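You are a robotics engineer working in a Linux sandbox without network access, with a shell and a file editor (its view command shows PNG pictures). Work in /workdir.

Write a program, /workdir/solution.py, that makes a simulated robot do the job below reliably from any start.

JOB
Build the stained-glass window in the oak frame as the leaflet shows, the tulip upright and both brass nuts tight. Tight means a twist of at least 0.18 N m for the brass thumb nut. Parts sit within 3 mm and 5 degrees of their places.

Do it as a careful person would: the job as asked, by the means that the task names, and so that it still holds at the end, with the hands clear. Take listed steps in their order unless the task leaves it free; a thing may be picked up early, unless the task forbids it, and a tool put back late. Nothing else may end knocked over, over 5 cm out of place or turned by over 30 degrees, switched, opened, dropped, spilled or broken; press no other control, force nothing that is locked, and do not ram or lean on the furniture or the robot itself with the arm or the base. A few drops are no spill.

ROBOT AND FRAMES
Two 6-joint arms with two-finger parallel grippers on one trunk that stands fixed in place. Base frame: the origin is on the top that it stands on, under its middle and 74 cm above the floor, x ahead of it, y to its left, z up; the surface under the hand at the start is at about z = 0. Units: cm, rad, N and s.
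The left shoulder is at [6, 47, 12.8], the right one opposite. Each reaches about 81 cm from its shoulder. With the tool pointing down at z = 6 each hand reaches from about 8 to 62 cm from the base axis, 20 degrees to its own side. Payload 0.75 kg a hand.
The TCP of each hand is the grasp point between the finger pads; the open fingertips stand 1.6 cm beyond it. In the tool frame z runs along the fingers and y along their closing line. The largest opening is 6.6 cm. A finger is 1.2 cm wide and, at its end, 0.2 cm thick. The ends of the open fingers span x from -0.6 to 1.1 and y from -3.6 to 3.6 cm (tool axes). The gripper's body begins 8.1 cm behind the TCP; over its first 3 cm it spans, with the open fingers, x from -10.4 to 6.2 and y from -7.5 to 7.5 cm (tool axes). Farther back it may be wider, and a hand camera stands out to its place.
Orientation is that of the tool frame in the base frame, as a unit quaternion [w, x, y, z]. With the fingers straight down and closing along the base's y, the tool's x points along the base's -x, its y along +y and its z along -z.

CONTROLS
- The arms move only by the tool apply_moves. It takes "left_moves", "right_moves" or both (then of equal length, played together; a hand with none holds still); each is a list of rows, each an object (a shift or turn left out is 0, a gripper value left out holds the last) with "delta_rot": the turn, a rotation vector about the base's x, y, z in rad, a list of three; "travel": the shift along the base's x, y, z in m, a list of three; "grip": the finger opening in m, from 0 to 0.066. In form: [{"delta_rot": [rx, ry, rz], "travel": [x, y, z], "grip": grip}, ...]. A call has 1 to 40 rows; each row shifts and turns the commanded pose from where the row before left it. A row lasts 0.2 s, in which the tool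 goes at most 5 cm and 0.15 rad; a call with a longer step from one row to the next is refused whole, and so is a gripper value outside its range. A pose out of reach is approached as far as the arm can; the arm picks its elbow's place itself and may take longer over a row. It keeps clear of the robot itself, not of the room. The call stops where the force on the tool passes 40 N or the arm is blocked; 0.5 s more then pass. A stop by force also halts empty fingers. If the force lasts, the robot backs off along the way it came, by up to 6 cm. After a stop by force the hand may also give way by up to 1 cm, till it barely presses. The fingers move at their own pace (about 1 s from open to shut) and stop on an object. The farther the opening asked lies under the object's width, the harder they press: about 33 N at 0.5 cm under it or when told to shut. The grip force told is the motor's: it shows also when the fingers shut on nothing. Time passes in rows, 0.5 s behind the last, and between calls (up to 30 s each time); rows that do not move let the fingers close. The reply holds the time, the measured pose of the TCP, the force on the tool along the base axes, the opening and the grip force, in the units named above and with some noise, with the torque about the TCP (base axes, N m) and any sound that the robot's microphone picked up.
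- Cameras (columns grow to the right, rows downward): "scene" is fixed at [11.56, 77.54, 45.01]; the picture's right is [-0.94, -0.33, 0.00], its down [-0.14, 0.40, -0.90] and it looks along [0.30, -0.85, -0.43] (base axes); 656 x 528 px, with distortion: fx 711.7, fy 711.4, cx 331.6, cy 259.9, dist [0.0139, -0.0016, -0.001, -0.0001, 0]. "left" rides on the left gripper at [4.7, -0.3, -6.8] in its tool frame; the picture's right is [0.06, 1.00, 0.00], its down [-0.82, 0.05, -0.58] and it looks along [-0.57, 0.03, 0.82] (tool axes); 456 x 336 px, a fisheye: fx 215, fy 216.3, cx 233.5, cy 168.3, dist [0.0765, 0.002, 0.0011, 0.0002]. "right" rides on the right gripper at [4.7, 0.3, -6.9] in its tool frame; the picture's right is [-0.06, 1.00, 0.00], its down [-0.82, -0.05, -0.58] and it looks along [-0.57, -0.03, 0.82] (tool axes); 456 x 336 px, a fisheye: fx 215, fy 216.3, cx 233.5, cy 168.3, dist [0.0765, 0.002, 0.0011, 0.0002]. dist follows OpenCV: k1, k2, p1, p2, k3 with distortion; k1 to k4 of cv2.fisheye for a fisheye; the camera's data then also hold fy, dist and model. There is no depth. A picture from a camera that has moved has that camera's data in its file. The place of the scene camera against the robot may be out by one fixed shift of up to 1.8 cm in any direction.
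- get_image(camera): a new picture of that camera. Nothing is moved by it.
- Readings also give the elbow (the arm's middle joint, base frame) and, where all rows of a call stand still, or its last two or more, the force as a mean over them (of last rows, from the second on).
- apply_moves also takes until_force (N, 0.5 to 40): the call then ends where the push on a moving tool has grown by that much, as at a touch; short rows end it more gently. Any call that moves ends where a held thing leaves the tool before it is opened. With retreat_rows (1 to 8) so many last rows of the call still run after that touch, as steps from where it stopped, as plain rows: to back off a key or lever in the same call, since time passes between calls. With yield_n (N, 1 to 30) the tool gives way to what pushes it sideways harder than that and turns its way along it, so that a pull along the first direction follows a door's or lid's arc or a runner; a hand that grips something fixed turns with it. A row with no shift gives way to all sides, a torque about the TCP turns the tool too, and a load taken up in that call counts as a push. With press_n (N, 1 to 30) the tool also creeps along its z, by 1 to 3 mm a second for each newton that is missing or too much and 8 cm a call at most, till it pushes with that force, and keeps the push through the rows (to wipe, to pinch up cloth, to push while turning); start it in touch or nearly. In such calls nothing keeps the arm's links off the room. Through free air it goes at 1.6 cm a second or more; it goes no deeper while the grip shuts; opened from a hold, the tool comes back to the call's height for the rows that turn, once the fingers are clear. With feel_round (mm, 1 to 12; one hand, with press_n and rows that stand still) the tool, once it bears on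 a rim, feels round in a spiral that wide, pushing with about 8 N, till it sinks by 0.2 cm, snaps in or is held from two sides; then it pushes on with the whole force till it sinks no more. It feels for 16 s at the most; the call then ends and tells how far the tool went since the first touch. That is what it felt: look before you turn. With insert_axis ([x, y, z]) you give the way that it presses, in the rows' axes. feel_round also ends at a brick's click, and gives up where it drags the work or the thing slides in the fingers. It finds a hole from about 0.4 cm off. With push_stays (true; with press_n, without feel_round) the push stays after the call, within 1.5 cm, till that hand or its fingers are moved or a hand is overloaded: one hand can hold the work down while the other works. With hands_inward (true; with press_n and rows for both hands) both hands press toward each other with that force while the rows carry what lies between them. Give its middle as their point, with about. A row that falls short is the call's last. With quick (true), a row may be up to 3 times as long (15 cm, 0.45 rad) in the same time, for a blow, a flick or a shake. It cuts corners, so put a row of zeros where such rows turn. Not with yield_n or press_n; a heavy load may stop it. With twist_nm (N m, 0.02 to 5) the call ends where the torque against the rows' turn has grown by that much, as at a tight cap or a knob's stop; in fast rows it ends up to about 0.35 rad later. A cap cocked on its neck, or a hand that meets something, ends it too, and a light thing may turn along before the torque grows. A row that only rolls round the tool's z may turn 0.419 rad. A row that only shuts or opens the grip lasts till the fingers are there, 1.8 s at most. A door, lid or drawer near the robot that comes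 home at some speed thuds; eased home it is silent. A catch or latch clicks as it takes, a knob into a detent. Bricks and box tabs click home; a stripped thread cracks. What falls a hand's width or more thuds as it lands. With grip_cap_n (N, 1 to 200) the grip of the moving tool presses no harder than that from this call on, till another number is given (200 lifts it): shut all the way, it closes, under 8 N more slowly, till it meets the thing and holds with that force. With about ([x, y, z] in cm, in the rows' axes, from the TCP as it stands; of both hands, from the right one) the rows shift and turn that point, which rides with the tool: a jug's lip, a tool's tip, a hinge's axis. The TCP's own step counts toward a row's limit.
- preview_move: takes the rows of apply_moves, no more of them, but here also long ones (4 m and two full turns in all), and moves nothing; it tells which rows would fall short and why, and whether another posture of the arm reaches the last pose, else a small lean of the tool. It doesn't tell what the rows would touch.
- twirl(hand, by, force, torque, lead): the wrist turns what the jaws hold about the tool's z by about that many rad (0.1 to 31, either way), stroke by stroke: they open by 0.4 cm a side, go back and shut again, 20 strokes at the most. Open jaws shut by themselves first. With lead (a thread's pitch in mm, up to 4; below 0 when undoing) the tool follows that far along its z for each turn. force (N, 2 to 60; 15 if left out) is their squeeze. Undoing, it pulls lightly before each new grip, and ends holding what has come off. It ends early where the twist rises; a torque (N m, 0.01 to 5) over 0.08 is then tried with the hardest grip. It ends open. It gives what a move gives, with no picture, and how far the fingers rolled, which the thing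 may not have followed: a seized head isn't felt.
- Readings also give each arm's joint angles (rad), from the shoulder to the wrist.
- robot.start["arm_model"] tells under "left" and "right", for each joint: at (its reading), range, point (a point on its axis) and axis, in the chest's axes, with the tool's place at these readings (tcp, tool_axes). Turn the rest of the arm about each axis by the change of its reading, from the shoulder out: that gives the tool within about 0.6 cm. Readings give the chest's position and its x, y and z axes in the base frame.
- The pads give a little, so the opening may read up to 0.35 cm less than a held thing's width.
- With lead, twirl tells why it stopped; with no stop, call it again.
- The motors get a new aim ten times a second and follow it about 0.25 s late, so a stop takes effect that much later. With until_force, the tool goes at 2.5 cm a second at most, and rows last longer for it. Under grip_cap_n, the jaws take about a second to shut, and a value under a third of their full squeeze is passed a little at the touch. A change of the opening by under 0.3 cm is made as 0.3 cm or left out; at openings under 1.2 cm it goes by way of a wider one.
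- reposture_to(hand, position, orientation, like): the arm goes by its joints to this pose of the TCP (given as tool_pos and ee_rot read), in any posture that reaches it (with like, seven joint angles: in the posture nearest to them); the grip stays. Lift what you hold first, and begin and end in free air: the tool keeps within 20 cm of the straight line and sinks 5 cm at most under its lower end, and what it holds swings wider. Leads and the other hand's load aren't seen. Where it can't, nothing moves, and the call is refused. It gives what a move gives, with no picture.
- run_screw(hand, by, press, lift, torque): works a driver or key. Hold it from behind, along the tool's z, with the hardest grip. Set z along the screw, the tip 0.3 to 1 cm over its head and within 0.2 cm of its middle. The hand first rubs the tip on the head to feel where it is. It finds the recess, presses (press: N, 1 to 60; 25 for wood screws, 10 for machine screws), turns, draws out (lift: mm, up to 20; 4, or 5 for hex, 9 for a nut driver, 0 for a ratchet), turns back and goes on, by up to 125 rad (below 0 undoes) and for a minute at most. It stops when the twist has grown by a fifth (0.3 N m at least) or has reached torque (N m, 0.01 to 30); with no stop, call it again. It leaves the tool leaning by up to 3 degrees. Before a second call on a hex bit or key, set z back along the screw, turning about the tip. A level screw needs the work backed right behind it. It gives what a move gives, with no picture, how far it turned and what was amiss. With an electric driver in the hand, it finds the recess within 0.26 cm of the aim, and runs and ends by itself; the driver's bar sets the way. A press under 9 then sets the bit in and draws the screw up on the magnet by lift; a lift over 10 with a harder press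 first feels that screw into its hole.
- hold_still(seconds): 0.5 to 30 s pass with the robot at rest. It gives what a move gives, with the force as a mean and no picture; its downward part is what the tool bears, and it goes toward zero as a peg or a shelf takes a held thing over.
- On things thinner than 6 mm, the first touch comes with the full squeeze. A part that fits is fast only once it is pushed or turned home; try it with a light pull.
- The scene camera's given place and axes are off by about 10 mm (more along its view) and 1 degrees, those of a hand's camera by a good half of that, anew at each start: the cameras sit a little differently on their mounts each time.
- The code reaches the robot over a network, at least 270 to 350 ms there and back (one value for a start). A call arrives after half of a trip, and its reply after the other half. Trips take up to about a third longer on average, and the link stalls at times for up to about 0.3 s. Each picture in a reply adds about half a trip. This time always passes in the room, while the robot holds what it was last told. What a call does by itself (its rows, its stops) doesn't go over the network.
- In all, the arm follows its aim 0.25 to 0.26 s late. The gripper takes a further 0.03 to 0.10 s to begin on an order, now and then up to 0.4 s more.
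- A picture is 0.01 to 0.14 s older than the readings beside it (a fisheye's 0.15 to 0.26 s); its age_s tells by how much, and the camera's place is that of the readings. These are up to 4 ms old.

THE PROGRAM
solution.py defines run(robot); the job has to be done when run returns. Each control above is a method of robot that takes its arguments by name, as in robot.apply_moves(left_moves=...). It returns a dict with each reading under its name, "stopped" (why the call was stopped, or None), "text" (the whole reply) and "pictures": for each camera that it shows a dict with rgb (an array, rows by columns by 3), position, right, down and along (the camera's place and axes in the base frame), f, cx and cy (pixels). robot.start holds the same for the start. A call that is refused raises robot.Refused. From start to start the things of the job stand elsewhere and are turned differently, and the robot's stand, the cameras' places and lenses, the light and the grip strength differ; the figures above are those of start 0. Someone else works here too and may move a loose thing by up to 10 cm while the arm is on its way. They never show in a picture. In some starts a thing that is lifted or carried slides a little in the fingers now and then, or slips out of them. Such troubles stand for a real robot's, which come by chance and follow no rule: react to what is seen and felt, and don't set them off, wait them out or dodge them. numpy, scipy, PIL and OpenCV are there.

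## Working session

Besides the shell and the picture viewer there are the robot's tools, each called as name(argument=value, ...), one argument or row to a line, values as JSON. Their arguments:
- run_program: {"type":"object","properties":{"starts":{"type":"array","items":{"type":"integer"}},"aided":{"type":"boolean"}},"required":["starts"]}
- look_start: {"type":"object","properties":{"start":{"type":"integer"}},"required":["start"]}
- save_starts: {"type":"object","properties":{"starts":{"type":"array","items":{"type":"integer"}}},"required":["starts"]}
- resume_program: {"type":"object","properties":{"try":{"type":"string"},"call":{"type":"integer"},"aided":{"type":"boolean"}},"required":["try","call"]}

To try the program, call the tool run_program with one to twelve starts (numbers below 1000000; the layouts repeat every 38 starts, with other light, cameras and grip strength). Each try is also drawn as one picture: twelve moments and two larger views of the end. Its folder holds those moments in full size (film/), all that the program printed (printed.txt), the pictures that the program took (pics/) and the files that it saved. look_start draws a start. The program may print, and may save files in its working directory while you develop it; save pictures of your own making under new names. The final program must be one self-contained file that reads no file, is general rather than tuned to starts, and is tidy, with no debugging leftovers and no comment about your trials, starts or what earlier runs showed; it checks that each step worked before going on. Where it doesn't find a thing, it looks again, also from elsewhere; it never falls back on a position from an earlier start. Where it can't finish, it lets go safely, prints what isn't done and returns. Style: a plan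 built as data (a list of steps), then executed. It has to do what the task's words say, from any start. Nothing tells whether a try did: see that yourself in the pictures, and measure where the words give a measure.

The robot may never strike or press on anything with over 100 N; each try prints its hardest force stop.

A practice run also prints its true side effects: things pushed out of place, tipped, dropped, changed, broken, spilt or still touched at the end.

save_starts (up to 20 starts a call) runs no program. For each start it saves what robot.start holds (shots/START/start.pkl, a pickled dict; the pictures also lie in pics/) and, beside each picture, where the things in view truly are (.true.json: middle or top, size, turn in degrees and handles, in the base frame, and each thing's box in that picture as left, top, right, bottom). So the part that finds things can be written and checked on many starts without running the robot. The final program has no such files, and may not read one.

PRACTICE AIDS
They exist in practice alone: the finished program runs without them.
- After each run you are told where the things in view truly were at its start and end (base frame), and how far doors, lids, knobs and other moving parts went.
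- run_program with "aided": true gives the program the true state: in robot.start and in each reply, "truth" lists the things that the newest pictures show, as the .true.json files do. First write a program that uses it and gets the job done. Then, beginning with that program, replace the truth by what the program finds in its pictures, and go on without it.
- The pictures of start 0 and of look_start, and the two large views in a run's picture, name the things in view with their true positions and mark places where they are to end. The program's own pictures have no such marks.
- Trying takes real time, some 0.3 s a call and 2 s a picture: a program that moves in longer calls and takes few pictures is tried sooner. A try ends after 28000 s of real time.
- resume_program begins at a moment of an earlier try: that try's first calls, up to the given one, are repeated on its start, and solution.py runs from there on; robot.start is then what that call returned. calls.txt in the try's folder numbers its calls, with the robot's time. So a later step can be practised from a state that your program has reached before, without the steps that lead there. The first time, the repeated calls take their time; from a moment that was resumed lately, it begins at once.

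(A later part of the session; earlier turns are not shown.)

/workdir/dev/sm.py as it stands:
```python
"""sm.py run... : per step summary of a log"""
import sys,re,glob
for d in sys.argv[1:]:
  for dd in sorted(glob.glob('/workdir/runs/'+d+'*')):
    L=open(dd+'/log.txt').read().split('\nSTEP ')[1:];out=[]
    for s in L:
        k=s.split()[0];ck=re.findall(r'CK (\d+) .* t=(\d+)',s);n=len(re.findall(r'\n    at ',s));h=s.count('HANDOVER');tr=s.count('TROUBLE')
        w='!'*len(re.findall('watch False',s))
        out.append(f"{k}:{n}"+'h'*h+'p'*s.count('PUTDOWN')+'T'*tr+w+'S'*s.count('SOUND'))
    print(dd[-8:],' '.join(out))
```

```bash
cd /workdir; python3 dev/sm.py 021; for s in 423 429 425; do echo == $s; awk '/^STEP 12/,0' runs/021_start$s/log.txt | grep -E "STEP|stroke|stud|located|TROUBLE|try|STOP" | cut -c1-190; done
```

```text
start420 0:24 1:9 2:24 3:17 4:11 5:74 6:9 7:20hT 8:9 9:8 10:8 11:7 12:29 13:28
start422 0:10 1:25 2:25h 3:17hh 4:0TTTTTTTTTT
start423 0:8 1:143hTT 2:8h 3:8 4:9 5:8 6:18 7:21TT 8:22 9:8 10:12 11:9 12:6 13:7
start425 0:22 1:31 2:16 3:10hhh 4:36hS 5:87T 6:8h 7:46 8:7 9:8 10:10h 11:9 12:7TT 13:6
start429 0:30 1:28 2:8 3:13 4:10 5:29p 6:44 7:7 8:9 9:13 10:9 11:18 12:8pp 13:10
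start432 0:31T 1:0TTTTTTTTTT
start440 0:8 1:23 2:9h 3:11h 4:18h 5:34 6:54TT 7:43pTT 8:11h 9:7 10:0TTTTTTTTTT
start443 0:17 1:12 2:9h 3:71h 4:32hS 5:6 6:9TT 7:5pT 8:78pTTTTTTTTTT
start445 0:17 1:5 2:8h 3:8h 4:9h 5:64h 6:7h 7:34 8:10h 9:11h 10:7h 11:14 12:16 13:0TTTTTTTTTT
start446 0:103T 1:8 2:8 3:10 4:10 5:6 6:26TT 7:9h 8:7 9:13 10:8 11:8 12:10 13:7
start447 0:8 1:11 2:17 3:21 4:21T 5:7 6:7T 7:8h 8:14 9:8 10:15 11:6 12:14 13:8
start455 0:79 1:187hTT 2:43h 3:7hS 4:18 5:6 6:6T 7:0TTTTTTTTTT
== 423
STEP 12 brass nut
  stud 1.31
   try brass [-10.5    0.    21.28] 0.64
 located 709 [ 0.04  0.01  0.66 -1.07 -0.05 -0.07]
  stroke 721 right lean 0 h 0.6 turned 179.48 True asked 180.0 [2.52, 22.9, 2.52, ''] [(21.3, -137.0)]
  stroke 725 right lean 0 h 0.59 turned 39.33 True asked 40.0 [2.52, 23.3, 2.52, ''] [(21.3, -137.0)]
  stroke 730 right lean 0 h 0.58 turned 39.92 True asked 40.0 [2.47, 23.0, 2.47, ''] [(21.2, 4.0)]
  stroke 734 right lean 0 h 0.58 turned 39.79 False asked 40.0 [2.42, 23.6, 2.35, ''] [(21.2, 4.0)]
  stroke 738 right lean 0 h 0.57 turned 39.67 False asked 40.0 [2.35, 23.7, 2.35, ''] [(21.2, 4.0)]
  stroke 743 right lean 0 h 0.56 turned 39.55 False asked 40.0 [2.35, 23.3, 2.35, ''] [(21.2, -112.0)]
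  stroke 747 right lean 1 h 0.55 turned 179.76 False asked 180.0 [2.35, 23.2, 2.35, ''] [(21.2, -112.0)]
  stroke 751 right lean 1 h 0.5 turned 179.28 False asked 180.0 [2.35, 23.1, 2.35, ''] [(21.2, -112.0)]
  stroke 756 right lean 0 h 0.45 turned 179.78 False asked 180.0 [2.35, 22.9, 2.35, ''] [(21.1, -161.0)]
  stroke 760 right lean 0 h 0.4 turned 179.45 False asked 180.0 [2.35, 22.7, 2.35, ''] [(21.1, -161.0)]
  stroke 764 right lean 0 h 0.35 turned 179.63 False asked 180.0 [2.35, 23.2, 2.35, ''] [(21.1, -161.0)]
  stroke 769 right lean 0 h 0.3 turned 179.81 False asked 180.0 [2.35, 22.6, 2.35, ''] [(20.9, 18.0)]
  stroke 773 right lean 0 h 0.25 turned 179.3 False asked 180.0 [2.35, 23.7, 2.35, ''] [(20.9, 18.0)]
  stroke 777 right lean 1 h 0.2 turned 179.79 False asked 180.0 [2.35, 22.9, 2.35, ''] [(20.9, 18.0)]
  stroke 782 right lean 1 h 0.15 turned 179.81 False asked 180.0 [2.35, 22.6, 2.35, ''] [(20.8, -162.0)]
  STOP 785 stopped in row 26 (right hand): the torque grew by the amount asked; the commanded pose is now the measured one stopped in row 26 (right hand): the torque grew by the amount asked
  stroke 786 right lean 1 h 0.1 turned 170.07 True asked 180.0 [2.35, 23.1, 2.35, 'ue grew by the amount asked; t'] [(20.8, -162.0)]
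  stroke 790 right lean 0 h 0.08 turned 39.83 False asked 40.0 [2.45, 23.3, 2.35, ''] [(20.8, -162.0)]
  stroke 795 right lean 0 h 0.07 turned 40.01 False asked 40.0 [2.35, 23.1, 2.35, ''] [(20.7, -159.0)]
  STOP 798 stopped in row 3 (right hand): the torque grew by the amount asked; the commanded pose is now the measured one stopped in row 3 (right hand): the torque grew by the amount asked; 
  stroke 799 right lean 0 h 0.06 turned -0.12 True asked 40.0 [2.35, 22.6, 2.35, 'e grew by the amount asked; th'] [(20.7, -159.0)]
  STOP 802 stopped in row 4 (right hand): the torque grew by the amount asked; the commanded pose is now the measured one stopped in row 4 (right hand): the torque grew by the amount asked; 
  stroke 803 right lean 0 h 0.06 turned 0.85 True asked 40.0 [2.35, 23.1, 2.38, 'e grew by the amount asked; th'] [(20.7, -159.0)]
  stroke 808 right lean 1 h 0.06 turned 38.21 False asked 40.0 [2.35, 23.3, 2.33, ''] [(20.7, -160.0)]
  STOP 811 stopped in row 3 (right hand): the torque grew by the amount asked; the commanded pose is now the measured one stopped in row 3 (right hand): the torque grew by the amount asked; 
  stroke 812 right lean 0 h 0.05 turned 0.11 True asked 40.0 [2.35, 23.0, 2.35, 'e grew by the amount asked; th'] [(20.7, -160.0)]
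   try brass [-10.5    0.    20.68] 0.62
   try brass [-10.5    0.    21.28] 0.62
 located 815 [ 0.06 -0.02  0.11 -0.06 -0.52  0.1 ]
STEP 13 brass nut
  stud 1.23
   try brass [10.5   0.   21.28] 0.61
 located 845 [ 0.02 -0.1   0.64 -1.22  0.02  0.01]
  stroke 859 left lean 10 h 0.6 turned 149.76 True asked 150.0 [2.52, 22.7, 2.5, ''] [(21.3, -160.0), (20.7, -160.0)]
  stroke 863 left lean 10 h 0.59 turned 39.31 True asked 40.0 [2.47, 22.9, 2.47, ''] [(21.3, -160.0), (20.7, -160.0)]
  stroke 868 left lean 10 h 0.58 turned 39.66 True asked 40.0 [2.47, 22.9, 2.47, ''] [(21.2, 9.0), (20.7, -160.0)]
  stroke 872 left lean 10 h 0.58 turned 39.92 True asked 40.0 [2.5, 22.6, 2.5, ''] [(21.2, 9.0), (20.7, -160.0)]
  stroke 876 left lean 10 h 0.58 turned 39.58 True asked 40.0 [2.52, 22.7, 2.52, ''] [(21.2, 9.0), (20.7, -160.0)]
  stroke 881 left lean 10 h 0.57 turned 39.72 True asked 40.0 [2.5, 22.8, 2.5, ''] [(21.2, -115.0), (20.7, -160.0)]
   try brass [10.5   0.   20.68] 0.48
   try brass [10.5   0.   21.28] 0.48
   try brass [10.5   0.   20.68] 0.59
   try brass [10.5   0.   21.28] 0.59
 located 887 [-0.02 -0.03  0.43  0.15  0.39 -0.15]
== 429
STEP 12 brass nut
  stud 1.25
   try brass [-10.5    0.    21.28] 0.58
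 located 611 [0.05 0.09 0.65 1.21 0.02 0.24]
  stroke 624 left lean 50 h 0.6 turned 110.11 False asked 110.0 [2.44, 22.1, 2.34, ''] [(21.3, 18.0)]
  stroke 628 left lean 50 h 0.57 turned 109.71 True asked 110.0 [2.48, 21.6, 2.48, ''] [(21.3, 18.0)]
  stroke 633 left lean 50 h 0.56 turned 39.84 False asked 40.0 [2.34, 21.9, 2.34, ''] [(21.2, 165.0)]
  stroke 637 left lean 50 h 0.55 turned 40.32 False asked 40.0 [2.34, 21.9, 2.34, ''] [(21.2, 165.0)]
  stroke 641 left lean 50 h 0.54 turned 40.2 False asked 40.0 [2.35, 21.8, 2.35, ''] [(21.2, 165.0)]
  stroke 646 left lean 50 h 0.53 turned 110.13 False asked 110.0 [2.37, 22.6, 2.35, ''] [(21.2, 35.0)]
  stroke 650 left lean 50 h 0.5 turned 110.11 True asked 110.0 [2.49, 22.2, 2.35, ''] [(21.2, 35.0)]
  stroke 654 left lean 50 h 0.49 turned 40.2 True asked 40.0 [2.51, 21.7, 2.51, ''] [(21.2, 35.0)]
  stroke 659 left lean 50 h 0.48 turned 40.38 True asked 40.0 [2.51, 21.8, 2.51, ''] [(21.1, 143.0)]
  stroke 663 left lean 50 h 0.48 turned 39.83 True asked 40.0 [2.49, 21.8, 2.48, ''] [(21.1, 143.0)]
  stroke 667 left lean 50 h 0.48 turned 40.37 False asked 40.0 [2.42, 21.8, 2.34, ''] [(21.1, 143.0)]
  stroke 672 left lean 50 h 0.47 turned 39.88 False asked 40.0 [2.34, 22.0, 2.34, ''] [(21.1, 30.0)]
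  stroke 676 left lean 50 h 0.45 turned 39.97 False asked 40.0 [2.37, 21.8, 2.35, ''] [(21.1, 30.0)]
  stroke 680 left lean 50 h 0.44 turned 109.72 False asked 110.0 [2.37, 22.4, 2.34, ''] [(21.1, 30.0)]
  stroke 685 left lean 50 h 0.41 turned 109.65 True asked 110.0 [2.49, 22.5, 2.49, ''] [(21.0, -169.0)]
  stroke 689 left lean 50 h 0.4 turned 39.84 False asked 40.0 [2.38, 22.4, 2.35, ''] [(21.0, -169.0)]
  stroke 693 left lean 50 h 0.39 turned 40.18 False asked 40.0 [2.39, 22.5, 2.37, ''] [(21.0, -169.0)]
  stroke 698 left lean 50 h 0.38 turned 40.19 True asked 40.0 [2.44, 21.4, 2.42, ''] [(21.0, -7.0)]
  stroke 702 left lean 50 h 0.38 turned 39.86 True asked 40.0 [2.46, 21.7, 2.46, ''] [(21.0, -7.0)]
  stroke 706 left lean 50 h 0.38 turned 39.97 True asked 40.0 [2.49, 21.8, 2.48, ''] [(21.0, -7.0)]
  stroke 711 left lean 50 h 0.37 turned 39.86 True asked 40.0 [2.51, 22.0, 2.51, ''] [(21.0, -131.0)]
  stroke 715 left lean 50 h 0.37 turned 40.06 True asked 40.0 [2.51, 22.5, 2.51, ''] [(21.0, -131.0)]
  stroke 719 left lean 50 h 0.37 turned 39.69 True asked 40.0 [2.48, 22.4, 2.48, ''] [(21.0, -131.0)]
   try brass [-10.5    0.    20.68] 0.61
   try brass [-10.5    0.    21.28] 0.61
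 located 722 [0.01 0.11 0.28 0.51 0.9  0.02]
STEP 13 brass nut
  stud 1.32
   try brass [10.5   0.   21.28] 0.64
 located 754 [-0.    0.05  0.73  0.26 -0.19  0.17]
  stroke 767 left lean 1 h 0.6 turned 179.82 True asked 180.0 [2.51, 21.5, 2.51, ''] [(20.9, 108.0), (21.3, 47.0)]
  stroke 771 left lean 0 h 0.59 turned 39.52 True asked 40.0 [2.51, 22.3, 2.51, ''] [(20.9, 108.0), (21.3, 47.0)]
  stroke 776 left lean 0 h 0.58 turned 39.63 True asked 40.0 [2.51, 21.8, 2.51, ''] [(20.9, 108.0), (21.2, -172.0)]
  stroke 780 left lean 0 h 0.58 turned 39.44 True asked 40.0 [2.48, 22.4, 2.48, ''] [(20.9, 108.0), (21.2, -172.0)]
  stroke 784 left lean 0 h 0.58 turned 39.64 False asked 40.0 [2.41, 22.6, 2.35, ''] [(20.9, 108.0), (21.2, -172.0)]
  stroke 789 left lean 0 h 0.56 turned 39.7 False asked 40.0 [2.35, 21.7, 2.35, ''] [(20.9, 108.0), (21.2, 77.0)]
  stroke 793 left lean 0 h 0.55 turned 39.49 False asked 40.0 [2.35, 21.9, 2.35, ''] [(20.9, 108.0), (21.2, 77.0)]
  stroke 797 left lean 0 h 0.54 turned 180.02 False asked 180.0 [2.39, 21.4, 2.35, ''] [(20.9, 108.0), (21.2, 77.0)]
  stroke 802 left lean 0 h 0.49 turned 179.57 False asked 180.0 [2.34, 22.0, 2.34, ''] [(20.9, 108.0), (21.1, 163.0)]
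  stroke 806 left lean 0 h 0.44 turned 179.66 False asked 180.0 [2.35, 21.7, 2.35, ''] [(20.9, 108.0), (21.1, 163.0)]
  stroke 810 left lean 0 h 0.39 turned 179.82 False asked 180.0 [2.35, 22.3, 2.35, ''] [(20.9, 108.0), (21.1, 163.0)]
  stroke 815 left lean 0 h 0.34 turned 179.79 False asked 180.0 [2.35, 21.6, 2.35, ''] [(20.9, 108.0), (21.0, -16.0)]
  stroke 819 left lean 0 h 0.29 turned 179.89 False asked 180.0 [2.35, 21.9, 2.35, ''] [(20.9, 108.0), (21.0, -16.0)]
  stroke 823 left lean 0 h 0.24 turned 179.72 False asked 180.0 [2.35, 21.6, 2.34, ''] [(20.9, 108.0), (21.0, -16.0)]
  stroke 828 left lean 0 h 0.19 turned 179.54 False asked 180.0 [2.35, 21.9, 2.35, ''] [(20.9, 108.0), (20.8, 164.0)]
  stroke 832 left lean 0 h 0.14 turned 179.46 False asked 180.0 [2.34, 21.8, 2.34, ''] [(20.9, 108.0), (20.8, 164.0)]
  STOP 835 stopped in row 23 (left hand): the torque grew by the amount asked; the commanded pose is now the measured one stopped in row 23 (left hand): the torque grew by the amount asked; 
  stroke 836 left lean 1 h 0.09 turned 148.39 True asked 180.0 [2.35, 21.7, 2.37, 'e grew by the amount asked; th'] [(20.9, 108.0), (20.8, 164.0)]
  STOP 840 stopped in row 6 (left hand): the torque grew by the amount asked; the commanded pose is now the measured one stopped in row 6 (left hand): the torque grew by the amount asked; th
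  stroke 841 left lean 1 h 0.08 turned 18.96 True asked 40.0 [2.49, 22.0, 2.35, ' grew by the amount asked; the'] [(20.9, 108.0), (20.7, 15.0)]
  STOP 844 stopped in row 6 (left hand): the torque grew by the amount asked; the commanded pose is now the measured one stopped in row 6 (left hand): the torque grew by the amount asked; th
  stroke 845 left lean 0 h 0.08 turned 19.96 True asked 40.0 [2.51, 22.4, 2.37, ' grew by the amount asked; the'] [(20.9, 108.0), (20.7, 15.0)]
   try brass [10.5   0.   20.68] 0.61
   try brass [10.5   0.   21.28] 0.59
 located 848 [ 0.01  0.04  0.04 -0.39  0.33  0.06]
== 425
STEP 12 brass nut
  stud 1.29
   try brass [-10.5    0.    21.28] 0.68
 located 779 [0.03 0.02 0.67 0.4  0.22 0.02]
  stroke 791 right lean 30 h 0.6 turned 139.64 True asked 140.0 [2.5, 28.4, 2.5, ''] [(21.3, 120.0)]
  stroke 795 right lean 30 h 0.59 turned 40.18 True asked 40.0 [2.5, 28.6, 2.5, ''] [(21.3, 120.0)]
  stroke 800 right lean 30 h 0.59 turned 40.01 True asked 40.0 [2.5, 29.4, 2.5, ''] [(21.3, -61.0)]
  stroke 804 right lean 30 h 0.58 turned 39.5 True asked 40.0 [2.5, 29.0, 2.5, ''] [(21.3, -61.0)]
  stroke 808 right lean 30 h 0.58 turned 40.14 True asked 40.0 [2.47, 29.3, 2.47, ''] [(21.3, -61.0)]
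  stroke 813 right lean 30 h 0.58 turned 39.7 False asked 40.0 [2.4, 28.9, 2.35, ''] [(21.2, 180.0)]
  stroke 817 right lean 30 h 0.56 turned 39.69 False asked 40.0 [2.35, 29.1, 2.33, ''] [(21.2, 180.0)]
  stroke 821 right lean 30 h 0.55 turned 40.16 False asked 40.0 [2.33, 29.4, 2.33, ''] [(21.2, 180.0)]
  stroke 826 right lean 30 h 0.54 turned 139.95 False asked 140.0 [2.35, 28.7, 2.35, ''] [(21.2, 58.0)]
  stroke 830 right lean 30 h 0.5 turned 139.47 False asked 140.0 [2.33, 29.1, 2.33, ''] [(21.2, 58.0)]
  stroke 834 right lean 30 h 0.46 turned 139.53 False asked 140.0 [2.33, 29.4, 2.33, ''] [(21.2, 58.0)]
  stroke 839 right lean 31 h 0.43 turned 141.54 False asked 140.0 [2.33, 29.7, 2.33, ''] [(21.1, 3.0)]
  STOP 841 stopped in row 2 (right hand): the held thing left the tool; the commanded pose is now the measured one stopped in row 2 (right hand): the held thing left the tool; the commanded 
   try brass [-10.5    0.    20.68] 0.19
   try brass [-10.5    0.    21.28] 0.12
   try brass [-10.5    0.    20.68] 0.51
   try brass [-10.5    0.    21.28] 0.51
 located 848 [-0.11  0.12  0.66  0.5  -0.27 -0.15]
TROUBLE 848 the fingers missed the nut
  stroke 862 right lean 30 h 0.39 turned 139.07 True asked 140.0 [2.5, 29.1, 2.5, ''] [(21.1, -21.0)]
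  stroke 866 right lean 30 h 0.37 turned 40.16 False asked 40.0 [2.35, 28.7, 2.35, ''] [(21.1, -21.0)]
  stroke 871 right lean 30 h 0.36 turned 39.45 False asked 40.0 [2.35, 28.7, 2.35, ''] [(21.0, 148.0)]
  stroke 875 right lean 30 h 0.35 turned 40.13 False asked 40.0 [2.35, 29.1, 2.35, ''] [(21.0, 148.0)]
  stroke 879 right lean 30 h 0.34 turned 139.11 False asked 140.0 [2.33, 28.4, 2.33, ''] [(21.0, 148.0)]
  stroke 884 right lean 30 h 0.3 turned 141.14 False asked 140.0 [2.33, 29.0, 2.33, ''] [(21.0, -87.0)]
  stroke 888 right lean 30 h 0.26 turned 141.36 False asked 140.0 [2.33, 29.4, 2.33, ''] [(21.0, -87.0)]
  STOP 890 stopped in row 2 (right hand): the held thing left the tool; the commanded pose is now the measured one stopped in row 2 (right hand): the held thing left the tool; the commanded 
   try brass [-10.5    0.    20.68] 0.41
   try brass [-10.5    0.    21.28] 0.39
   try brass [-10.5    0.    20.68] 0.53
   try brass [-10.5    0.    21.28] 0.52
 located 897 [ 0.03 -0.03  0.22 -0.24  0.44 -0.2 ]
TROUBLE 897 the fingers missed the nut
  stroke 909 right lean 30 h 0.22 turned 159.74 True asked 160.0 [2.47, 29.2, 2.42, ''] [(20.9, 116.0)]
  stroke 913 right lean 30 h 0.21 turned 39.47 True asked 40.0 [2.5, 28.8, 2.47, ''] [(20.9, 116.0)]
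  stroke 918 right lean 30 h 0.21 turned 39.8 False asked 40.0 [2.45, 28.9, 2.35, ''] [(20.9, -86.0)]
  stroke 922 right lean 30 h 0.2 turned 40.06 False asked 40.0 [2.35, 28.7, 2.35, ''] [(20.9, -86.0)]
  stroke 926 right lean 30 h 0.19 turned 39.49 False asked 40.0 [2.35, 29.1, 2.35, ''] [(20.9, -86.0)]
  stroke 931 right lean 30 h 0.17 turned 159.5 False asked 160.0 [2.35, 29.1, 2.35, ''] [(20.8, 155.0)]
  stroke 935 right lean 30 h 0.13 turned 159.48 True asked 160.0 [2.5, 28.9, 2.5, ''] [(20.8, 155.0)]
  stroke 939 right lean 30 h 0.12 turned 39.91 False asked 40.0 [2.35, 29.1, 2.33, ''] [(20.8, 155.0)]
  stroke 944 right lean 30 h 0.11 turned 40.03 False asked 40.0 [2.35, 28.9, 2.35, ''] [(20.7, 153.0)]
  stroke 948 right lean 30 h 0.09 turned 39.7 False asked 40.0 [2.35, 28.8, 2.35, ''] [(20.7, 153.0)]
  STOP 951 stopped in row 13 (right hand): the torque grew by the amount asked; the commanded pose is now the measured one stopped in row 13 (right hand): the torque grew by the amount asked
  stroke 952 right lean 30 h 0.08 turned 69.93 True asked 160.0 [2.4, 29.0, 2.38, 'ue grew by the amount asked; t'] [(20.7, 153.0)]
  STOP 956 stopped in row 7 (right hand): the torque grew by the amount asked; the commanded pose is now the measured one stopped in row 7 (right hand): the torque grew by the amount asked; 
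  stroke 957 right lean 30 h 0.08 turned 27.24 True asked 40.0 [2.5, 28.9, 2.4, 'e grew by the amount asked; th'] [(20.7, 38.0)]
  stroke 961 right lean 29 h 0.08 turned 38.63 True asked 40.0 [2.5, 28.7, 2.5, ''] [(20.7, 38.0)]
   try brass [-10.5    0.    20.68] 0.64
   try brass [-10.5    0.    21.28] 0.65
 located 964 [-0.   -0.06 -0.01  0.38  0.58 -0.03]
STEP 13 brass nut
  stud 1.29
   try brass [10.5   0.   21.28] 0.54
 located 991 [-0.02 -0.    0.68 -0.02 -0.04  0.2 ]
  stroke 1003 left lean 40 h 0.6 turned 79.91 False asked 80.0 [2.33, 28.4, 2.33, ''] [(21.3, 9.0), (20.7, 37.0)]
  stroke 1007 left lean 40 h 0.58 turned 79.69 True asked 80.0 [2.42, 29.3, 2.42, ''] [(21.3, 9.0), (20.7, 37.0)]
  stroke 1012 left lean 40 h 0.57 turned 39.81 True asked 40.0 [2.5, 29.0, 2.5, ''] [(21.3, -151.0), (20.7, 37.0)]
  stroke 1016 left lean 40 h 0.57 turned 39.59 True asked 40.0 [2.5, 28.9, 2.5, ''] [(21.3, -151.0), (20.7, 37.0)]
  stroke 1020 left lean 40 h 0.56 turned 39.22 True asked 40.0 [2.47, 28.8, 2.47, ''] [(21.3, -151.0), (20.7, 37.0)]
  stroke 1025 left lean 40 h 0.56 turned 39.64 False asked 40.0 [2.35, 28.7, 2.33, ''] [(21.2, 91.0), (20.7, 37.0)]
  stroke 1029 left lean 40 h 0.55 turned 39.44 False asked 40.0 [2.33, 29.4, 2.33, ''] [(21.2, 91.0), (20.7, 37.0)]
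  stroke 1033 left lean 40 h 0.54 turned 39.42 False asked 40.0 [2.33, 29.1, 2.33, ''] [(21.2, 91.0), (20.7, 37.0)]
  stroke 1038 left lean 40 h 0.53 turned 79.19 False asked 80.0 [2.33, 29.3, 2.33, ''] [(21.2, -29.0), (20.7, 37.0)]
  stroke 1042 left lean 40 h 0.51 turned 79.4 True asked 80.0 [2.47, 28.6, 2.45, ''] [(21.2, -29.0), (20.7, 37.0)]
  stroke 1046 left lean 40 h 0.5 turned 39.2 True asked 40.0 [2.5, 29.0, 2.5, ''] [(21.2, -29.0), (20.7, 37.0)]
  stroke 1051 left lean 40 h 0.5 turned 39.51 True asked 40.0 [2.45, 28.8, 2.45, ''] [(21.1, 128.0), (20.7, 37.0)]
  stroke 1055 left lean 40 h 0.49 turned 39.41 False asked 40.0 [2.33, 28.9, 2.33, ''] [(21.1, 128.0), (20.7, 37.0)]
  stroke 1059 left lean 40 h 0.48 turned 39.32 False asked 40.0 [2.33, 28.6, 2.33, ''] [(21.1, 128.0), (20.7, 37.0)]
  stroke 1064 left lean 41 h 0.47 turned 39.63 False asked 40.0 [2.33, 28.6, 2.33, ''] [(21.1, 15.0), (20.7, 37.0)]
  stroke 1068 left lean 40 h 0.46 turned 78.85 False asked 80.0 [2.33, 29.3, 2.33, ''] [(21.1, 15.0), (20.7, 37.0)]
  stroke 1072 left lean 40 h 0.44 turned 79.07 True asked 80.0 [2.45, 29.2, 2.42, ''] [(21.1, 15.0), (20.7, 37.0)]
  stroke 1077 left lean 40 h 0.43 turned 39.44 True asked 40.0 [2.5, 29.2, 2.5, ''] [(21.0, 165.0), (20.7, 37.0)]
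  stroke 1081 left lean 40 h 0.43 turned 40.11 True asked 40.0 [2.5, 29.1, 2.5, ''] [(21.0, 165.0), (20.7, 37.0)]
  stroke 1085 left lean 40 h 0.43 turned 39.19 True asked 40.0 [2.45, 29.2, 2.45, ''] [(21.0, 165.0), (20.7, 37.0)]
  stroke 1090 left lean 40 h 0.42 turned 39.09 False asked 40.0 [2.33, 28.9, 2.33, ''] [(21.0, 49.0), (20.7, 37.0)]
  stroke 1094 left lean 40 h 0.41 turned 38.33 False asked 40.0 [2.35, 28.9, 2.35, ''] [(21.0, 49.0), (20.7, 37.0)]
  stroke 1098 left lean 40 h 0.4 turned 38.67 True asked 40.0 [2.42, 29.4, 2.42, ''] [(21.0, 49.0), (20.7, 37.0)]
  stroke 1103 left lean 40 h 0.4 turned 38.75 True asked 40.0 [2.47, 28.7, 2.47, ''] [(21.0, -68.0), (20.7, 37.0)]
  stroke 1107 left lean 40 h 0.39 turned 38.88 True asked 40.0 [2.5, 29.1, 2.5, ''] [(21.0, -68.0), (20.7, 37.0)]
  stroke 1111 left lean 40 h 0.39 turned 39.17 False asked 40.0 [2.45, 29.0, 2.35, ''] [(21.0, -68.0), (20.7, 37.0)]
  stroke 1116 left lean 40 h 0.38 turned 38.96 False asked 40.0 [2.33, 29.0, 2.33, ''] [(20.9, -168.0), (20.7, 37.0)]
  stroke 1120 left lean 40 h 0.37 turned 38.75 False asked 40.0 [2.35, 29.0, 2.35, ''] [(20.9, -168.0), (20.7, 37.0)]
  stroke 1124 left lean 40 h 0.36 turned 78.81 False asked 80.0 [2.4, 29.6, 2.35, ''] [(20.9, -168.0), (20.7, 37.0)]
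  stroke 1129 left lean 40 h 0.34 turned 79.02 True asked 80.0 [2.47, 28.8, 2.47, ''] [(20.9, 21.0), (20.7, 37.0)]
  stroke 1133 left lean 40 h 0.33 turned 39.28 True asked 40.0 [2.5, 29.5, 2.5, ''] [(20.9, 21.0), (20.7, 37.0)]
  stroke 1137 left lean 40 h 0.33 turned 39.06 True asked 40.0 [2.47, 28.5, 2.45, ''] [(20.9, 21.0), (20.7, 37.0)]
  stroke 1142 left lean 40 h 0.32 turned 38.99 False asked 40.0 [2.33, 29.3, 2.33, ''] [(20.9, -131.0), (20.7, 37.0)]
  stroke 1146 left lean 40 h 0.31 turned 38.94 False asked 40.0 [2.33, 28.6, 2.33, ''] [(20.9, -131.0), (20.7, 37.0)]
  stroke 1150 left lean 40 h 0.3 turned 38.96 False asked 40.0 [2.35, 29.4, 2.33, ''] [(20.9, -131.0), (20.7, 37.0)]
  stroke 1155 left lean 40 h 0.29 turned 78.69 False asked 80.0 [2.4, 28.8, 2.35, ''] [(20.8, 106.0), (20.7, 37.0)]
  stroke 1159 left lean 40 h 0.27 turned 78.54 True asked 80.0 [2.47, 29.5, 2.47, ''] [(20.8, 106.0), (20.7, 37.0)]
  stroke 1163 left lean 40 h 0.26 turned 38.71 True asked 40.0 [2.5, 29.0, 2.5, ''] [(20.8, 106.0), (20.7, 37.0)]
  stroke 1168 left lean 40 h 0.26 turned 39.6 False asked 40.0 [2.45, 28.7, 2.35, ''] [(20.8, -95.0), (20.7, 37.0)]
  stroke 1172 left lean 40 h 0.25 turned 39.19 False asked 40.0 [2.33, 29.3, 2.33, ''] [(20.8, -95.0), (20.7, 37.0)]
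  stroke 1176 left lean 40 h 0.24 turned 39.47 False asked 40.0 [2.33, 28.8, 2.33, ''] [(20.8, -95.0), (20.7, 37.0)]
```

```bash
cd /workdir && wc -l src/*.py && cat src/70_work.py
```

```text
    98 src/10_geometry.py
   193 src/20_shapes.py
    87 src/25_arm.py
   315 src/30_vision.py
    96 src/35_kinds.py
   171 src/40_world.py
   119 src/45_clear.py
   127 src/50_motion.py
   286 src/55_eyes.py
   152 src/57_survey.py
   241 src/60_plan.py
   385 src/70_work.py
    76 src/80_shift.py
   120 src/90_run.py
  2466 total


# ---------------------------------------------------------------- taking and passing things

class Hands:
    """Takes things, passes them from hand to hand and lets them go."""

    def __init__(self, world, driver, eyes):
        self.world, self.driver, self.eyes = world, driver, eyes

    def in_hand(self, thing, *sigmas):
        """A covariance for a held thing from deviations in the tool's axes."""
        to_thing = adjoint(invert(thing.place) @ shift(*PAD))
        return to_thing @ spread(*sigmas) @ to_thing.T

    def sighted(self, view, thing):
        """Looks whether a thing, and the stand that it rests in, are where they were."""
        ease, stand = min(len(thing.failed_picks), 3), thing.parent
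        enough = 0.35 - 0.05 * ease if thing.kind is PANE else 0.42 - 0.02 * ease
        if isinstance(stand, Arm):
            return self.eyes.measure(view, thing).quality > enough - 0.15
        if stand is None:
            to_thing = adjoint(invert(pose(thing.place[:3, :3], thing.place[:3, 3] - thing.middle())))
            narrow, wide = (to_thing @ spread(size, size, size / 4, size, size, 6 * size) @ to_thing.T for size in (0.1, 0.7))
            return self.eyes.follow(view, thing, narrow, wide, enough).quality > enough
        if self.eyes.follow(view, stand, STAYED, NUDGED).quality > 0.6:
            enough -= 0.15
        return self.eyes.measure(view, thing).quality > enough

    def reach(self, thing, pick):
        """Brings the open fingers round a thing, looking at it on the way."""
        arm = pick.arm
        self.driver.grip(arm, pick.opening)
        self.driver.travel(arm, arm.joints_for(thing.world() @ pick.tool @ shift(z=-STAND_OFF)))
        for back in (STAND_OFF, 2.6):
            self.driver.glide(arm, thing.world() @ pick.tool @ shift(z=-back))
            view = self.eyes.snap(arm)
            self.eyes.measure_fingers(view)
            if not self.sighted(view, thing):
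                self.world.blanks += [thing.middle()] * (thing.parent is None)
                raise Trouble(f'the {thing.name} is not seen where it was')
        deeper = 0.12 * min(len(thing.failed_picks), 2) * (thing.parent is None)
        for _ in range(3):
            target = shift(z=-deeper) @ thing.world() @ pick.tool
            if not self.driver.glide(arm, target, 0.8) or norm(target[:3, 3] - arm.world()[:3, 3]) < 0.18:
                break
        if norm(target[:3, 3] - arm.world()[:3, 3]) > 0.6:
            raise Trouble(f'the fingers do not get round the {thing.name}')

    def shut_on(self, thing, pick):
        """Shuts the fingers. Their gap tells whether they hold the thing, and which way up a strip lay."""
        arm, grip, stand = pick.arm, pick.grip, thing.parent
        self.driver.grip(arm, 0.0)
        if thing.kind in (SHORT, LONG) and grip.width < 2 and (arm.opening > 0.98) != (grip.width > 1):
            along = X if thing.kind is SHORT else Z
            quarter = shift(*thing.kind.shape.middle) @ turn(along, np.pi / 2) @ shift(*-thing.kind.shape.middle)
            width = 1.2 if arm.opening > 0.98 else 0.9
            held = Grip(quarter @ grip.tool, width, grip.cost, thing.kind is LONG or width < 1)
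        else:
            held = grip
        if not max(held.width - 0.45, EMPTY) < arm.opening < held.width + 0.25:
            raise Trouble(f'the fingers missed the {thing.name}')
        off = twist_of(invert(pick.tool) @ invert(thing.world()) @ arm.world()) * (1, 0, 1, 0, 1, 0)
        arm.load, arm.grip = thing, held
        self.world.reset(thing, arm, invert(held.tool @ twisted(off)), np.zeros((6, 6)))
        self.world.loosen(thing, self.in_hand(thing, 0.12, 0.03, 0.12, 1.0, 2.0, 1.0))
        if stand and stand.kind:
            self.world.loosen(stand, spread(0.3, 0.3, 0, 0, 0, 1.5))

    def grasp(self, thing, pick):
        """Takes hold of a thing; if that fails, the hand opens and draws back."""
        try:
            self.reach(thing, pick)
            self.shut_on(thing, pick)
        except Trouble:
            thing.failed_picks += (thing.world() @ pick.tool,)
            thing.missing = not isinstance(thing.parent, Arm)
            self.driver.grip(pick.arm, pick.opening)
            self.back_off(pick.arm)
            raise

    def take(self, thing, pick):
        arm, lift = pick.arm, lift_for(thing)
        self.driver.park(arm.other)
        self.grasp(thing, pick)
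        clear = thing.middle()[2] + lift
        for _ in range(3):
            self.driver.glide(arm, shift(z=clear - thing.middle()[2]) @ arm.world())
            self.check_hold(arm)
            if thing.middle()[2] > clear - 0.8:
                break

    def check_hold(self, arm):
        """Looks where the held thing now sits in the fingers, and gives that view."""
        view = self.eyes.snap(arm)
        self.see_held(view, arm.load)
        return view

    def see_held(self, view, thing):
        self.eyes.follow(view, thing, self.in_hand(thing, 0.04, 0, 0.04, 0.2, 0.6, 0.2),
                         self.in_hand(thing, 0.35, 0, 0.35, 0.5, 7.0, 0.5))
        slide = self.eyes.slide_of(view, thing) if thing.kind is LONG else 0.0
        if slide:
            thing.place = thing.place @ shift(z=slide)
            self.world.loosen(thing, spread(0, 0, 0.25, 0, 0, 0))
            self.eyes.measure(view, thing)

    def held_grip(self, arm):
        return arm.grip._replace(tool=invert(arm.load.place))

    def let_go(self, arm, parent, room=0.8):
        thing, arm.load = arm.load, None
        self.world.attach(thing, parent)
        self.driver.grip(arm, opening_for(arm.grip, room))

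    def back_off(self, arm, distance=STAND_OFF):
        """Draws the hand away, the clearest way between straight back and straight up."""
        tool, obstacles = arm.world(), self.world.obstacles(arm)
        ways = [unit(share * Z - (1 - share) * tool[:3, 2] + 0.01 * X) for share in (0, 0.25, 0.5, 0.75, 1)]
        paths = [straight(arm, tool, shift(*way * distance) @ tool) for way in ways]
        marks = []
        for joints in paths:
            gaps = clearance(arm, joints[1:], obstacles, cap=1.0)
            marks.append(gaps.min() + gaps.mean() + 20 * min(joint_room(arm.side, joints).min(), 0))
        self.driver.follow(arm, paced(arm.side, within_limits(arm.side, paths[np.argmax(marks)]), 1.5, 0.09))

    def hand_over(self, thing, pick, meeting):
        giver, taker = pick.arm.other, pick.arm
        self.driver.park(taker)
        self.driver.travel(giver, meeting)
        self.check_hold(giver)
        self.grasp(thing, pick)
        giver.load = None
        self.driver.grip(giver, opening_for(giver.grip, 1.0))
        self.driver.glide(giver, giver.world() @ shift(z=-STAND_OFF))
        self.check_hold(taker)

    def put_down(self, arm, place):
        thing = arm.load
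        self.driver.park(arm.other)
        self.driver.travel(arm, arm.joints_for(shift(z=STAND_OFF) @ place @ invert(thing.place)))
        self.check_hold(arm)
        for height in (1.0, 0.05):
            self.driver.glide(arm, shift(z=height) @ place @ invert(thing.place), 0.7)
        self.let_go(arm, None, 1.0)
        self.world.reset(thing, None, place, spread(0.3, 0.3, 0.2, 3, 3, 3))
        self.back_off(arm)


# ---------------------------------------------------------------- fitting the parts

PECKS, PECKS_A_LOOK = 20, 4
AIMS = 0.03 * (np.indices((27, 27)).reshape(2, -1).T - 13)
PITCH, NUT_START, NUT_FLATS = 0.1, 0.6, 2.33
RUN_DOWN_TWIST, TIGHT_TWIST, SHORT_STROKE = 0.22, 0.33, 40 * DEG


class Fitting:
    """Brings a held part into its place in the frame."""

    def __init__(self, world, driver, eyes, planner, hands, frame):
        self.world, self.driver, self.eyes, self.planner, self.hands = world, driver, eyes, planner, hands
        self.frame, self.turns = frame, 0.0

    def seat(self, step):
        height, place = step.place[2, 3], self.frame.world() @ step.place
        if step.action == 'stand':
            return Seat(place, BASE_TOP - height, 0)
        if step.part == SHORT.name:
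            return Seat(place, POST_TOP + 0.6 - height, 7)
        if step.action == 'slide':
            return Seat(place, POST_TOP - height, 11 if height == BASE_TOP else 4)
        return Seat(place, STUD_TOP - height, 0)

    def built(self):
        return [thing for thing in self.world.things if thing.built]

    def see_frame(self, views):
        """Fits the frame and what stands in it to these views."""
        fits = []
        for view in views:
            fits.append(self.eyes.follow(view, self.frame, STAYED, NUDGED))
            for thing in self.built():
                if thing.kind in (LONG, RAIL):
                    self.eyes.measure(view, thing)
        fits = [seen for seen in fits if seen.amount > 25]
        if fits and max(seen.quality for seen in fits) < 0.35:
            self.frame.missing = True
            raise Trouble('the frame is not seen where it was')

    def watch(self, part):
        """Looks at the held part and the frame with both cameras, and gives the other hand's view."""
        own, other = self.hands.check_hold(part.parent), self.eyes.snap(part.parent.other)
        self.see_frame([own, other])
        self.hands.see_held(other, part)
        return other

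    def goal(self, step, part, height, aside=(0, 0)):
        """The tool's pose that holds the part so high over its place."""
        return self.frame.world() @ shift(*aside, height) @ step.place @ invert(part.place)

    def miss(self, step, part, joints=None):
        """Where the part's two lower ends are against their places, in the frame's axes; now or at those readings."""
        ends = np.array([(x, 0, 0) for x in part.kind.shape.bounds[:, 0] * (part.kind is not NUT)])
        place = part.world() if joints is None else part.parent.tool_at(joints) @ part.place
        return carry(invert(self.frame.world() @ step.place) @ place, ends) - ends

    def height(self, step, part):
        return self.miss(step, part)[:, 2].mean()

    def bring_over(self, step, part):
        """Takes the part over its place, and gives the height at which it is to be let go."""
        arm, seat = part.parent, self.seat(step)
        cost, place, release = self.planner.placings(part, seat, arm, [self.hands.held_grip(arm)])[0]
        if not np.isfinite(cost):
            raise Trouble(f'the {part.name} cannot be seated as it is held')
        self.world.relabel(part, invert(invert(seat.place) @ place))
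        self.driver.park(arm.other)
        self.driver.travel(arm, arm.joints_for(self.goal(step, part, seat.entry + HOVER)))
        return release

    def observe(self, step, part, release, earlier):
        """Takes the other camera to where it sees the part enter, otherwise than in the earlier views."""
        arm, seat = part.parent, self.seat(step)
        ends = part.kind.shape.bounds[:, 0] * (0.9 if part.kind is not NUT else 0)
        points = carry(seat.place, np.array([(x, 0, seat.entry + 0.3) for x in ends]))
        own = unit(arm.camera.world()[:3, 3] - points.mean(0))
        keep_off = [shape for height in (seat.entry, (seat.entry + release) / 2, release)
                    for shape in arm.shapes(arm.joints_for(self.goal(step, part, height)))]
        across = seat.place[:3, 1] * (step.action != 'stand' and not earlier)
        self.driver.grip(arm.other, WIDEST)
        self.eyes.go_to_see(
            arm.other, points, (14, 38), (10, 65), lambda backs: 8 * (backs @ own) ** 2 - 8 * (backs @ across) ** 2,
            self.world.shapes([part]), earlier, keep_off)

    def hover(self, step, part, height, aim):
        for _ in range(4):
            self.driver.settle(part.parent, self.goal(step, part, height, aim), -Z)
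            if np.abs(self.miss(step, part)[:, :2] - aim).max() < 0.07:
                break

    def press(self, step, part, level, aim):
        """Lowers the part slowly toward a level, and gives the height that it reaches."""
        arm = part.parent
        way = straight(arm, arm.world(), self.goal(step, part, level, aim))
        self.driver.follow(arm, paced(arm.side, way, 0.5, 0.03), touching=True)
        return self.height(step, part)

    def feel_stud(self, step, nut, top):
        """Touches the stud's top with the nut's rim, and gives the height at which that happens."""
        aside = 0.75 * (invert(self.frame.world()) @ nut.parent.world())[:2, 1]
        self.hover(step, nut, top + 0.5, aside)
        touch = self.press(step, nut, top - 0.55, aside)
        self.driver.glide(nut.parent, self.goal(step, nut, top + 0.8, aside), 0.8)
        return np.clip(touch, top - 0.3, top + 0.3)

    def next_aim(self, step, part, touches):
        """Where the mouth most likely is, given the readings at which the part has touched its rim."""
        odds = np.exp(-0.5 * (norm(AIMS) / 0.15) ** 2)
        for joints in touches:
            odds *= 1 - 0.8 * np.exp(-0.5 * (norm(AIMS - self.miss(step, part, joints)[:, :2].mean(0)) / 0.07) ** 2)
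        return AIMS[(np.exp(-0.5 * (norm(AIMS - AIMS[:, None]) / 0.06) ** 2) @ odds).argmax()]

    def enter(self, step, part, release):
        """Pecks with the part at its guides' mouth until it goes in, and looks anew after every few pecks."""
        arm, mouth, views, touches = part.parent, self.seat(step).entry, [], []
        depths = np.array([0.55] if part.kind is NUT else [0.65, 1.2]) + 0.3 * (part.kind is SHORT)
        for attempt in range(PECKS):
            if attempt % PECKS_A_LOOK == 0:
                self.observe(step, part, release, views)
                if attempt == 0:
                    self.watch(part)
                self.driver.settle(arm, self.goal(step, part, mouth + 0.6), -Z)
                views.append(self.watch(part))
                if part.kind is NUT:
                    mouth = self.feel_stud(step, part, self.seat(step).entry)
            aim = self.next_aim(step, part, touches)
            self.hover(step, part, mouth + 0.35, aim)
            if all(self.press(step, part, level, aim) < level + 0.24 for level in mouth - depths):
                return aim
            touches.append(arm.joints)
            self.driver.glide(arm, self.goal(step, part, mouth + 0.8, aim), 0.8)
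        raise Trouble(f'the {part.name} does not go in')

    def lower(self, step, part, height, aim):
        """Lowers the part in its guides, a little at a time."""
        top = self.height(step, part)
        for level in np.linspace(top, height, int((top - height) / 2.0) + 2)[1:] if top > height else ():
            self.driver.glide(part.parent, self.goal(step, part, level, aim), 0.8)
            if self.height(step, part) > level + 0.45:
                raise Trouble(f'the {part.name} jams')

    def insert(self, step, part):
        """Brings the part into its guides, lowers it as far as the hand can, lets it go and looks where it is."""
        arm, release = part.parent, self.bring_over(step, part)
        try:
            aim = self.enter(step, part, release)
            if part.kind is not NUT:
                self.lower(step, part, max(release, 0.35), aim)
        except Trouble:
            if arm.load:
                self.driver.glide(arm, shift(z=self.seat(step).entry + HOVER - self.height(step, part)) @ arm.world())
                raise
        top, self.turns = self.height(step, part), 0.0
        if arm.load:
            self.hands.let_go(arm, self.frame)
        self.world.loosen(self.frame, spread(0.05, 0.05, 0, 0, 0, 0.2))
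        self.hands.back_off(arm)
        self.locate(step, part, [NUT_START] if part.kind is NUT else np.arange(0, top + 0.1, 0.6))

    def locate(self, step, part, heights):
        """Looks at which of these heights over its place the part has come to rest; it is expected at the first."""
        doubt = spread(0.03, 0.03, 0.03, 0.05, 0.05, 1.5) if part.kind is LONG else spread(
            0.08, 0.08, 0.2, 6 if part.kind is SHORT else 1, 1, 1)
        self.world.reset(part, self.frame, shift(z=heights[0]) @ step.place, doubt)
        points = carry(part.world(), part.kind.shape.middle + 0.7 * (part.kind.shape.corners[::3] - part.kind.shape.middle))
        across, views, fresh = self.frame.world()[:3, 1], [], [self.eyes.snap(arm) for arm in self.world.arms]
        for attempt in range(4):
            self.see_frame(fresh)
            views += fresh
            trials = [self.eyes.try_out(part, self.frame, shift(z=height) @ step.place, doubt, views) for height in heights]
            marks = np.array([quality for quality, _ in trials]) - 0.1 * (np.arange(len(trials)) > 0)
            if marks.argmax() == 0 and marks[0] > 0.5 - 0.08 * attempt or marks.max() > 0.4 and attempt > 1:
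                self.world.restore(trials[marks.argmax()][1])
                if marks.argmax() > 0:
                    raise Trouble(f'the {part.name} has stuck above its place')
                return
            view = attempt < 3 and self.eyes.view_of(points, (15, 34), (5, 55), lambda backs: -12 * (backs @ across) ** 2,
                                                     self.world.shapes([part]), views[2:])
            fresh = [view] if view else []
        self.world.lose(part)
        raise Trouble(f'the {part.name} is not seen in its place')

    def stroke(self, step, pick, height, angle, twist):
        """Shuts the fingers on the nut and turns it clockwise. Gives how far, and whether the nut resisted.

        A free nut snaps its flats to the fingers; a tight one stops the turn, or its corners force them apart.
        """
        arm = pick.arm

        def swing(first, last, level, **options):
            seat = self.frame.world() @ shift(z=level) @ step.place
            tools = np.array([seat @ turn(Z, -heading) @ pick.tool for heading in np.linspace(first, last, 20)])
            return self.driver.follow(arm, paced(arm.side, arm.joints_for(tools), 1.5, 0.13), **options)

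        def heading():
            offset = invert(self.frame.world() @ step.place) @ arm.world() @ invert(pick.tool)
            return (np.pi / 2 - np.arctan2(offset[1, 0], offset[0, 0])) % (2 * np.pi) - np.pi / 2

        swing(heading(), 0.0, height)
        self.driver.grip(arm, 0.0)
        widths = [arm.opening]
        if abs(arm.opening - NUT_FLATS) < 0.35:
            swing(0.0, angle, max(height - PITCH * angle / (2 * np.pi), 0), touching=True, twist_nm=twist)
            widths.append(arm.opening)
        turned, stop = heading(), self.driver.stop or ''
        self.driver.grip(arm, pick.opening)
        if len(widths) < 2:
            raise Trouble('the fingers missed the nut')
        return turned, 'torque' in stop or widths[0] > NUT_FLATS + 0.13 or abs(widths[1] - NUT_FLATS) > 0.07

    def screw(self, step, nut):
        """Runs a nut down its stud, counting the turns, and tightens it until it resists stroke after stroke."""
        pick, longest = self.planner.stroke(nut, self.seat(step))
        arm, resisted = pick.arm, []
        self.driver.park(arm.other)
        try:
            self.hands.reach(nut, pick)
            while self.turns < NUT_START / PITCH + 3 and len(resisted) < 120:
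                height, ending = NUT_START - PITCH * self.turns, any(resisted[-3:])
                angle = SHORT_STROKE if ending else max(abs(height) / PITCH * 2 * np.pi, SHORT_STROKE)
                turned, held_back = self.stroke(step, pick, max(height, 0), min(angle, longest),
                                                TIGHT_TWIST if ending else RUN_DOWN_TWIST)
                resisted.append(held_back)
                self.turns += turned / (2 * np.pi) * (0.3 if held_back else 1)
                nut.place = shift(z=max(NUT_START - PITCH * self.turns, 0)) @ step.place
                if held_back and (sum(resisted[-4:]) >= 3 and height < 0.08 or sum(resisted[-7:]) >= 6):
                    return
                if len(resisted) % 3 == 2:
                    self.see_frame([self.eyes.snap(arm)])
            self.turns = 0.7 * NUT_START / PITCH
            raise Trouble('the nut does not get tight')
        finally:
            self.hands.back_off(arm)
            self.locate(step, nut, [0.0, NUT_START])
```

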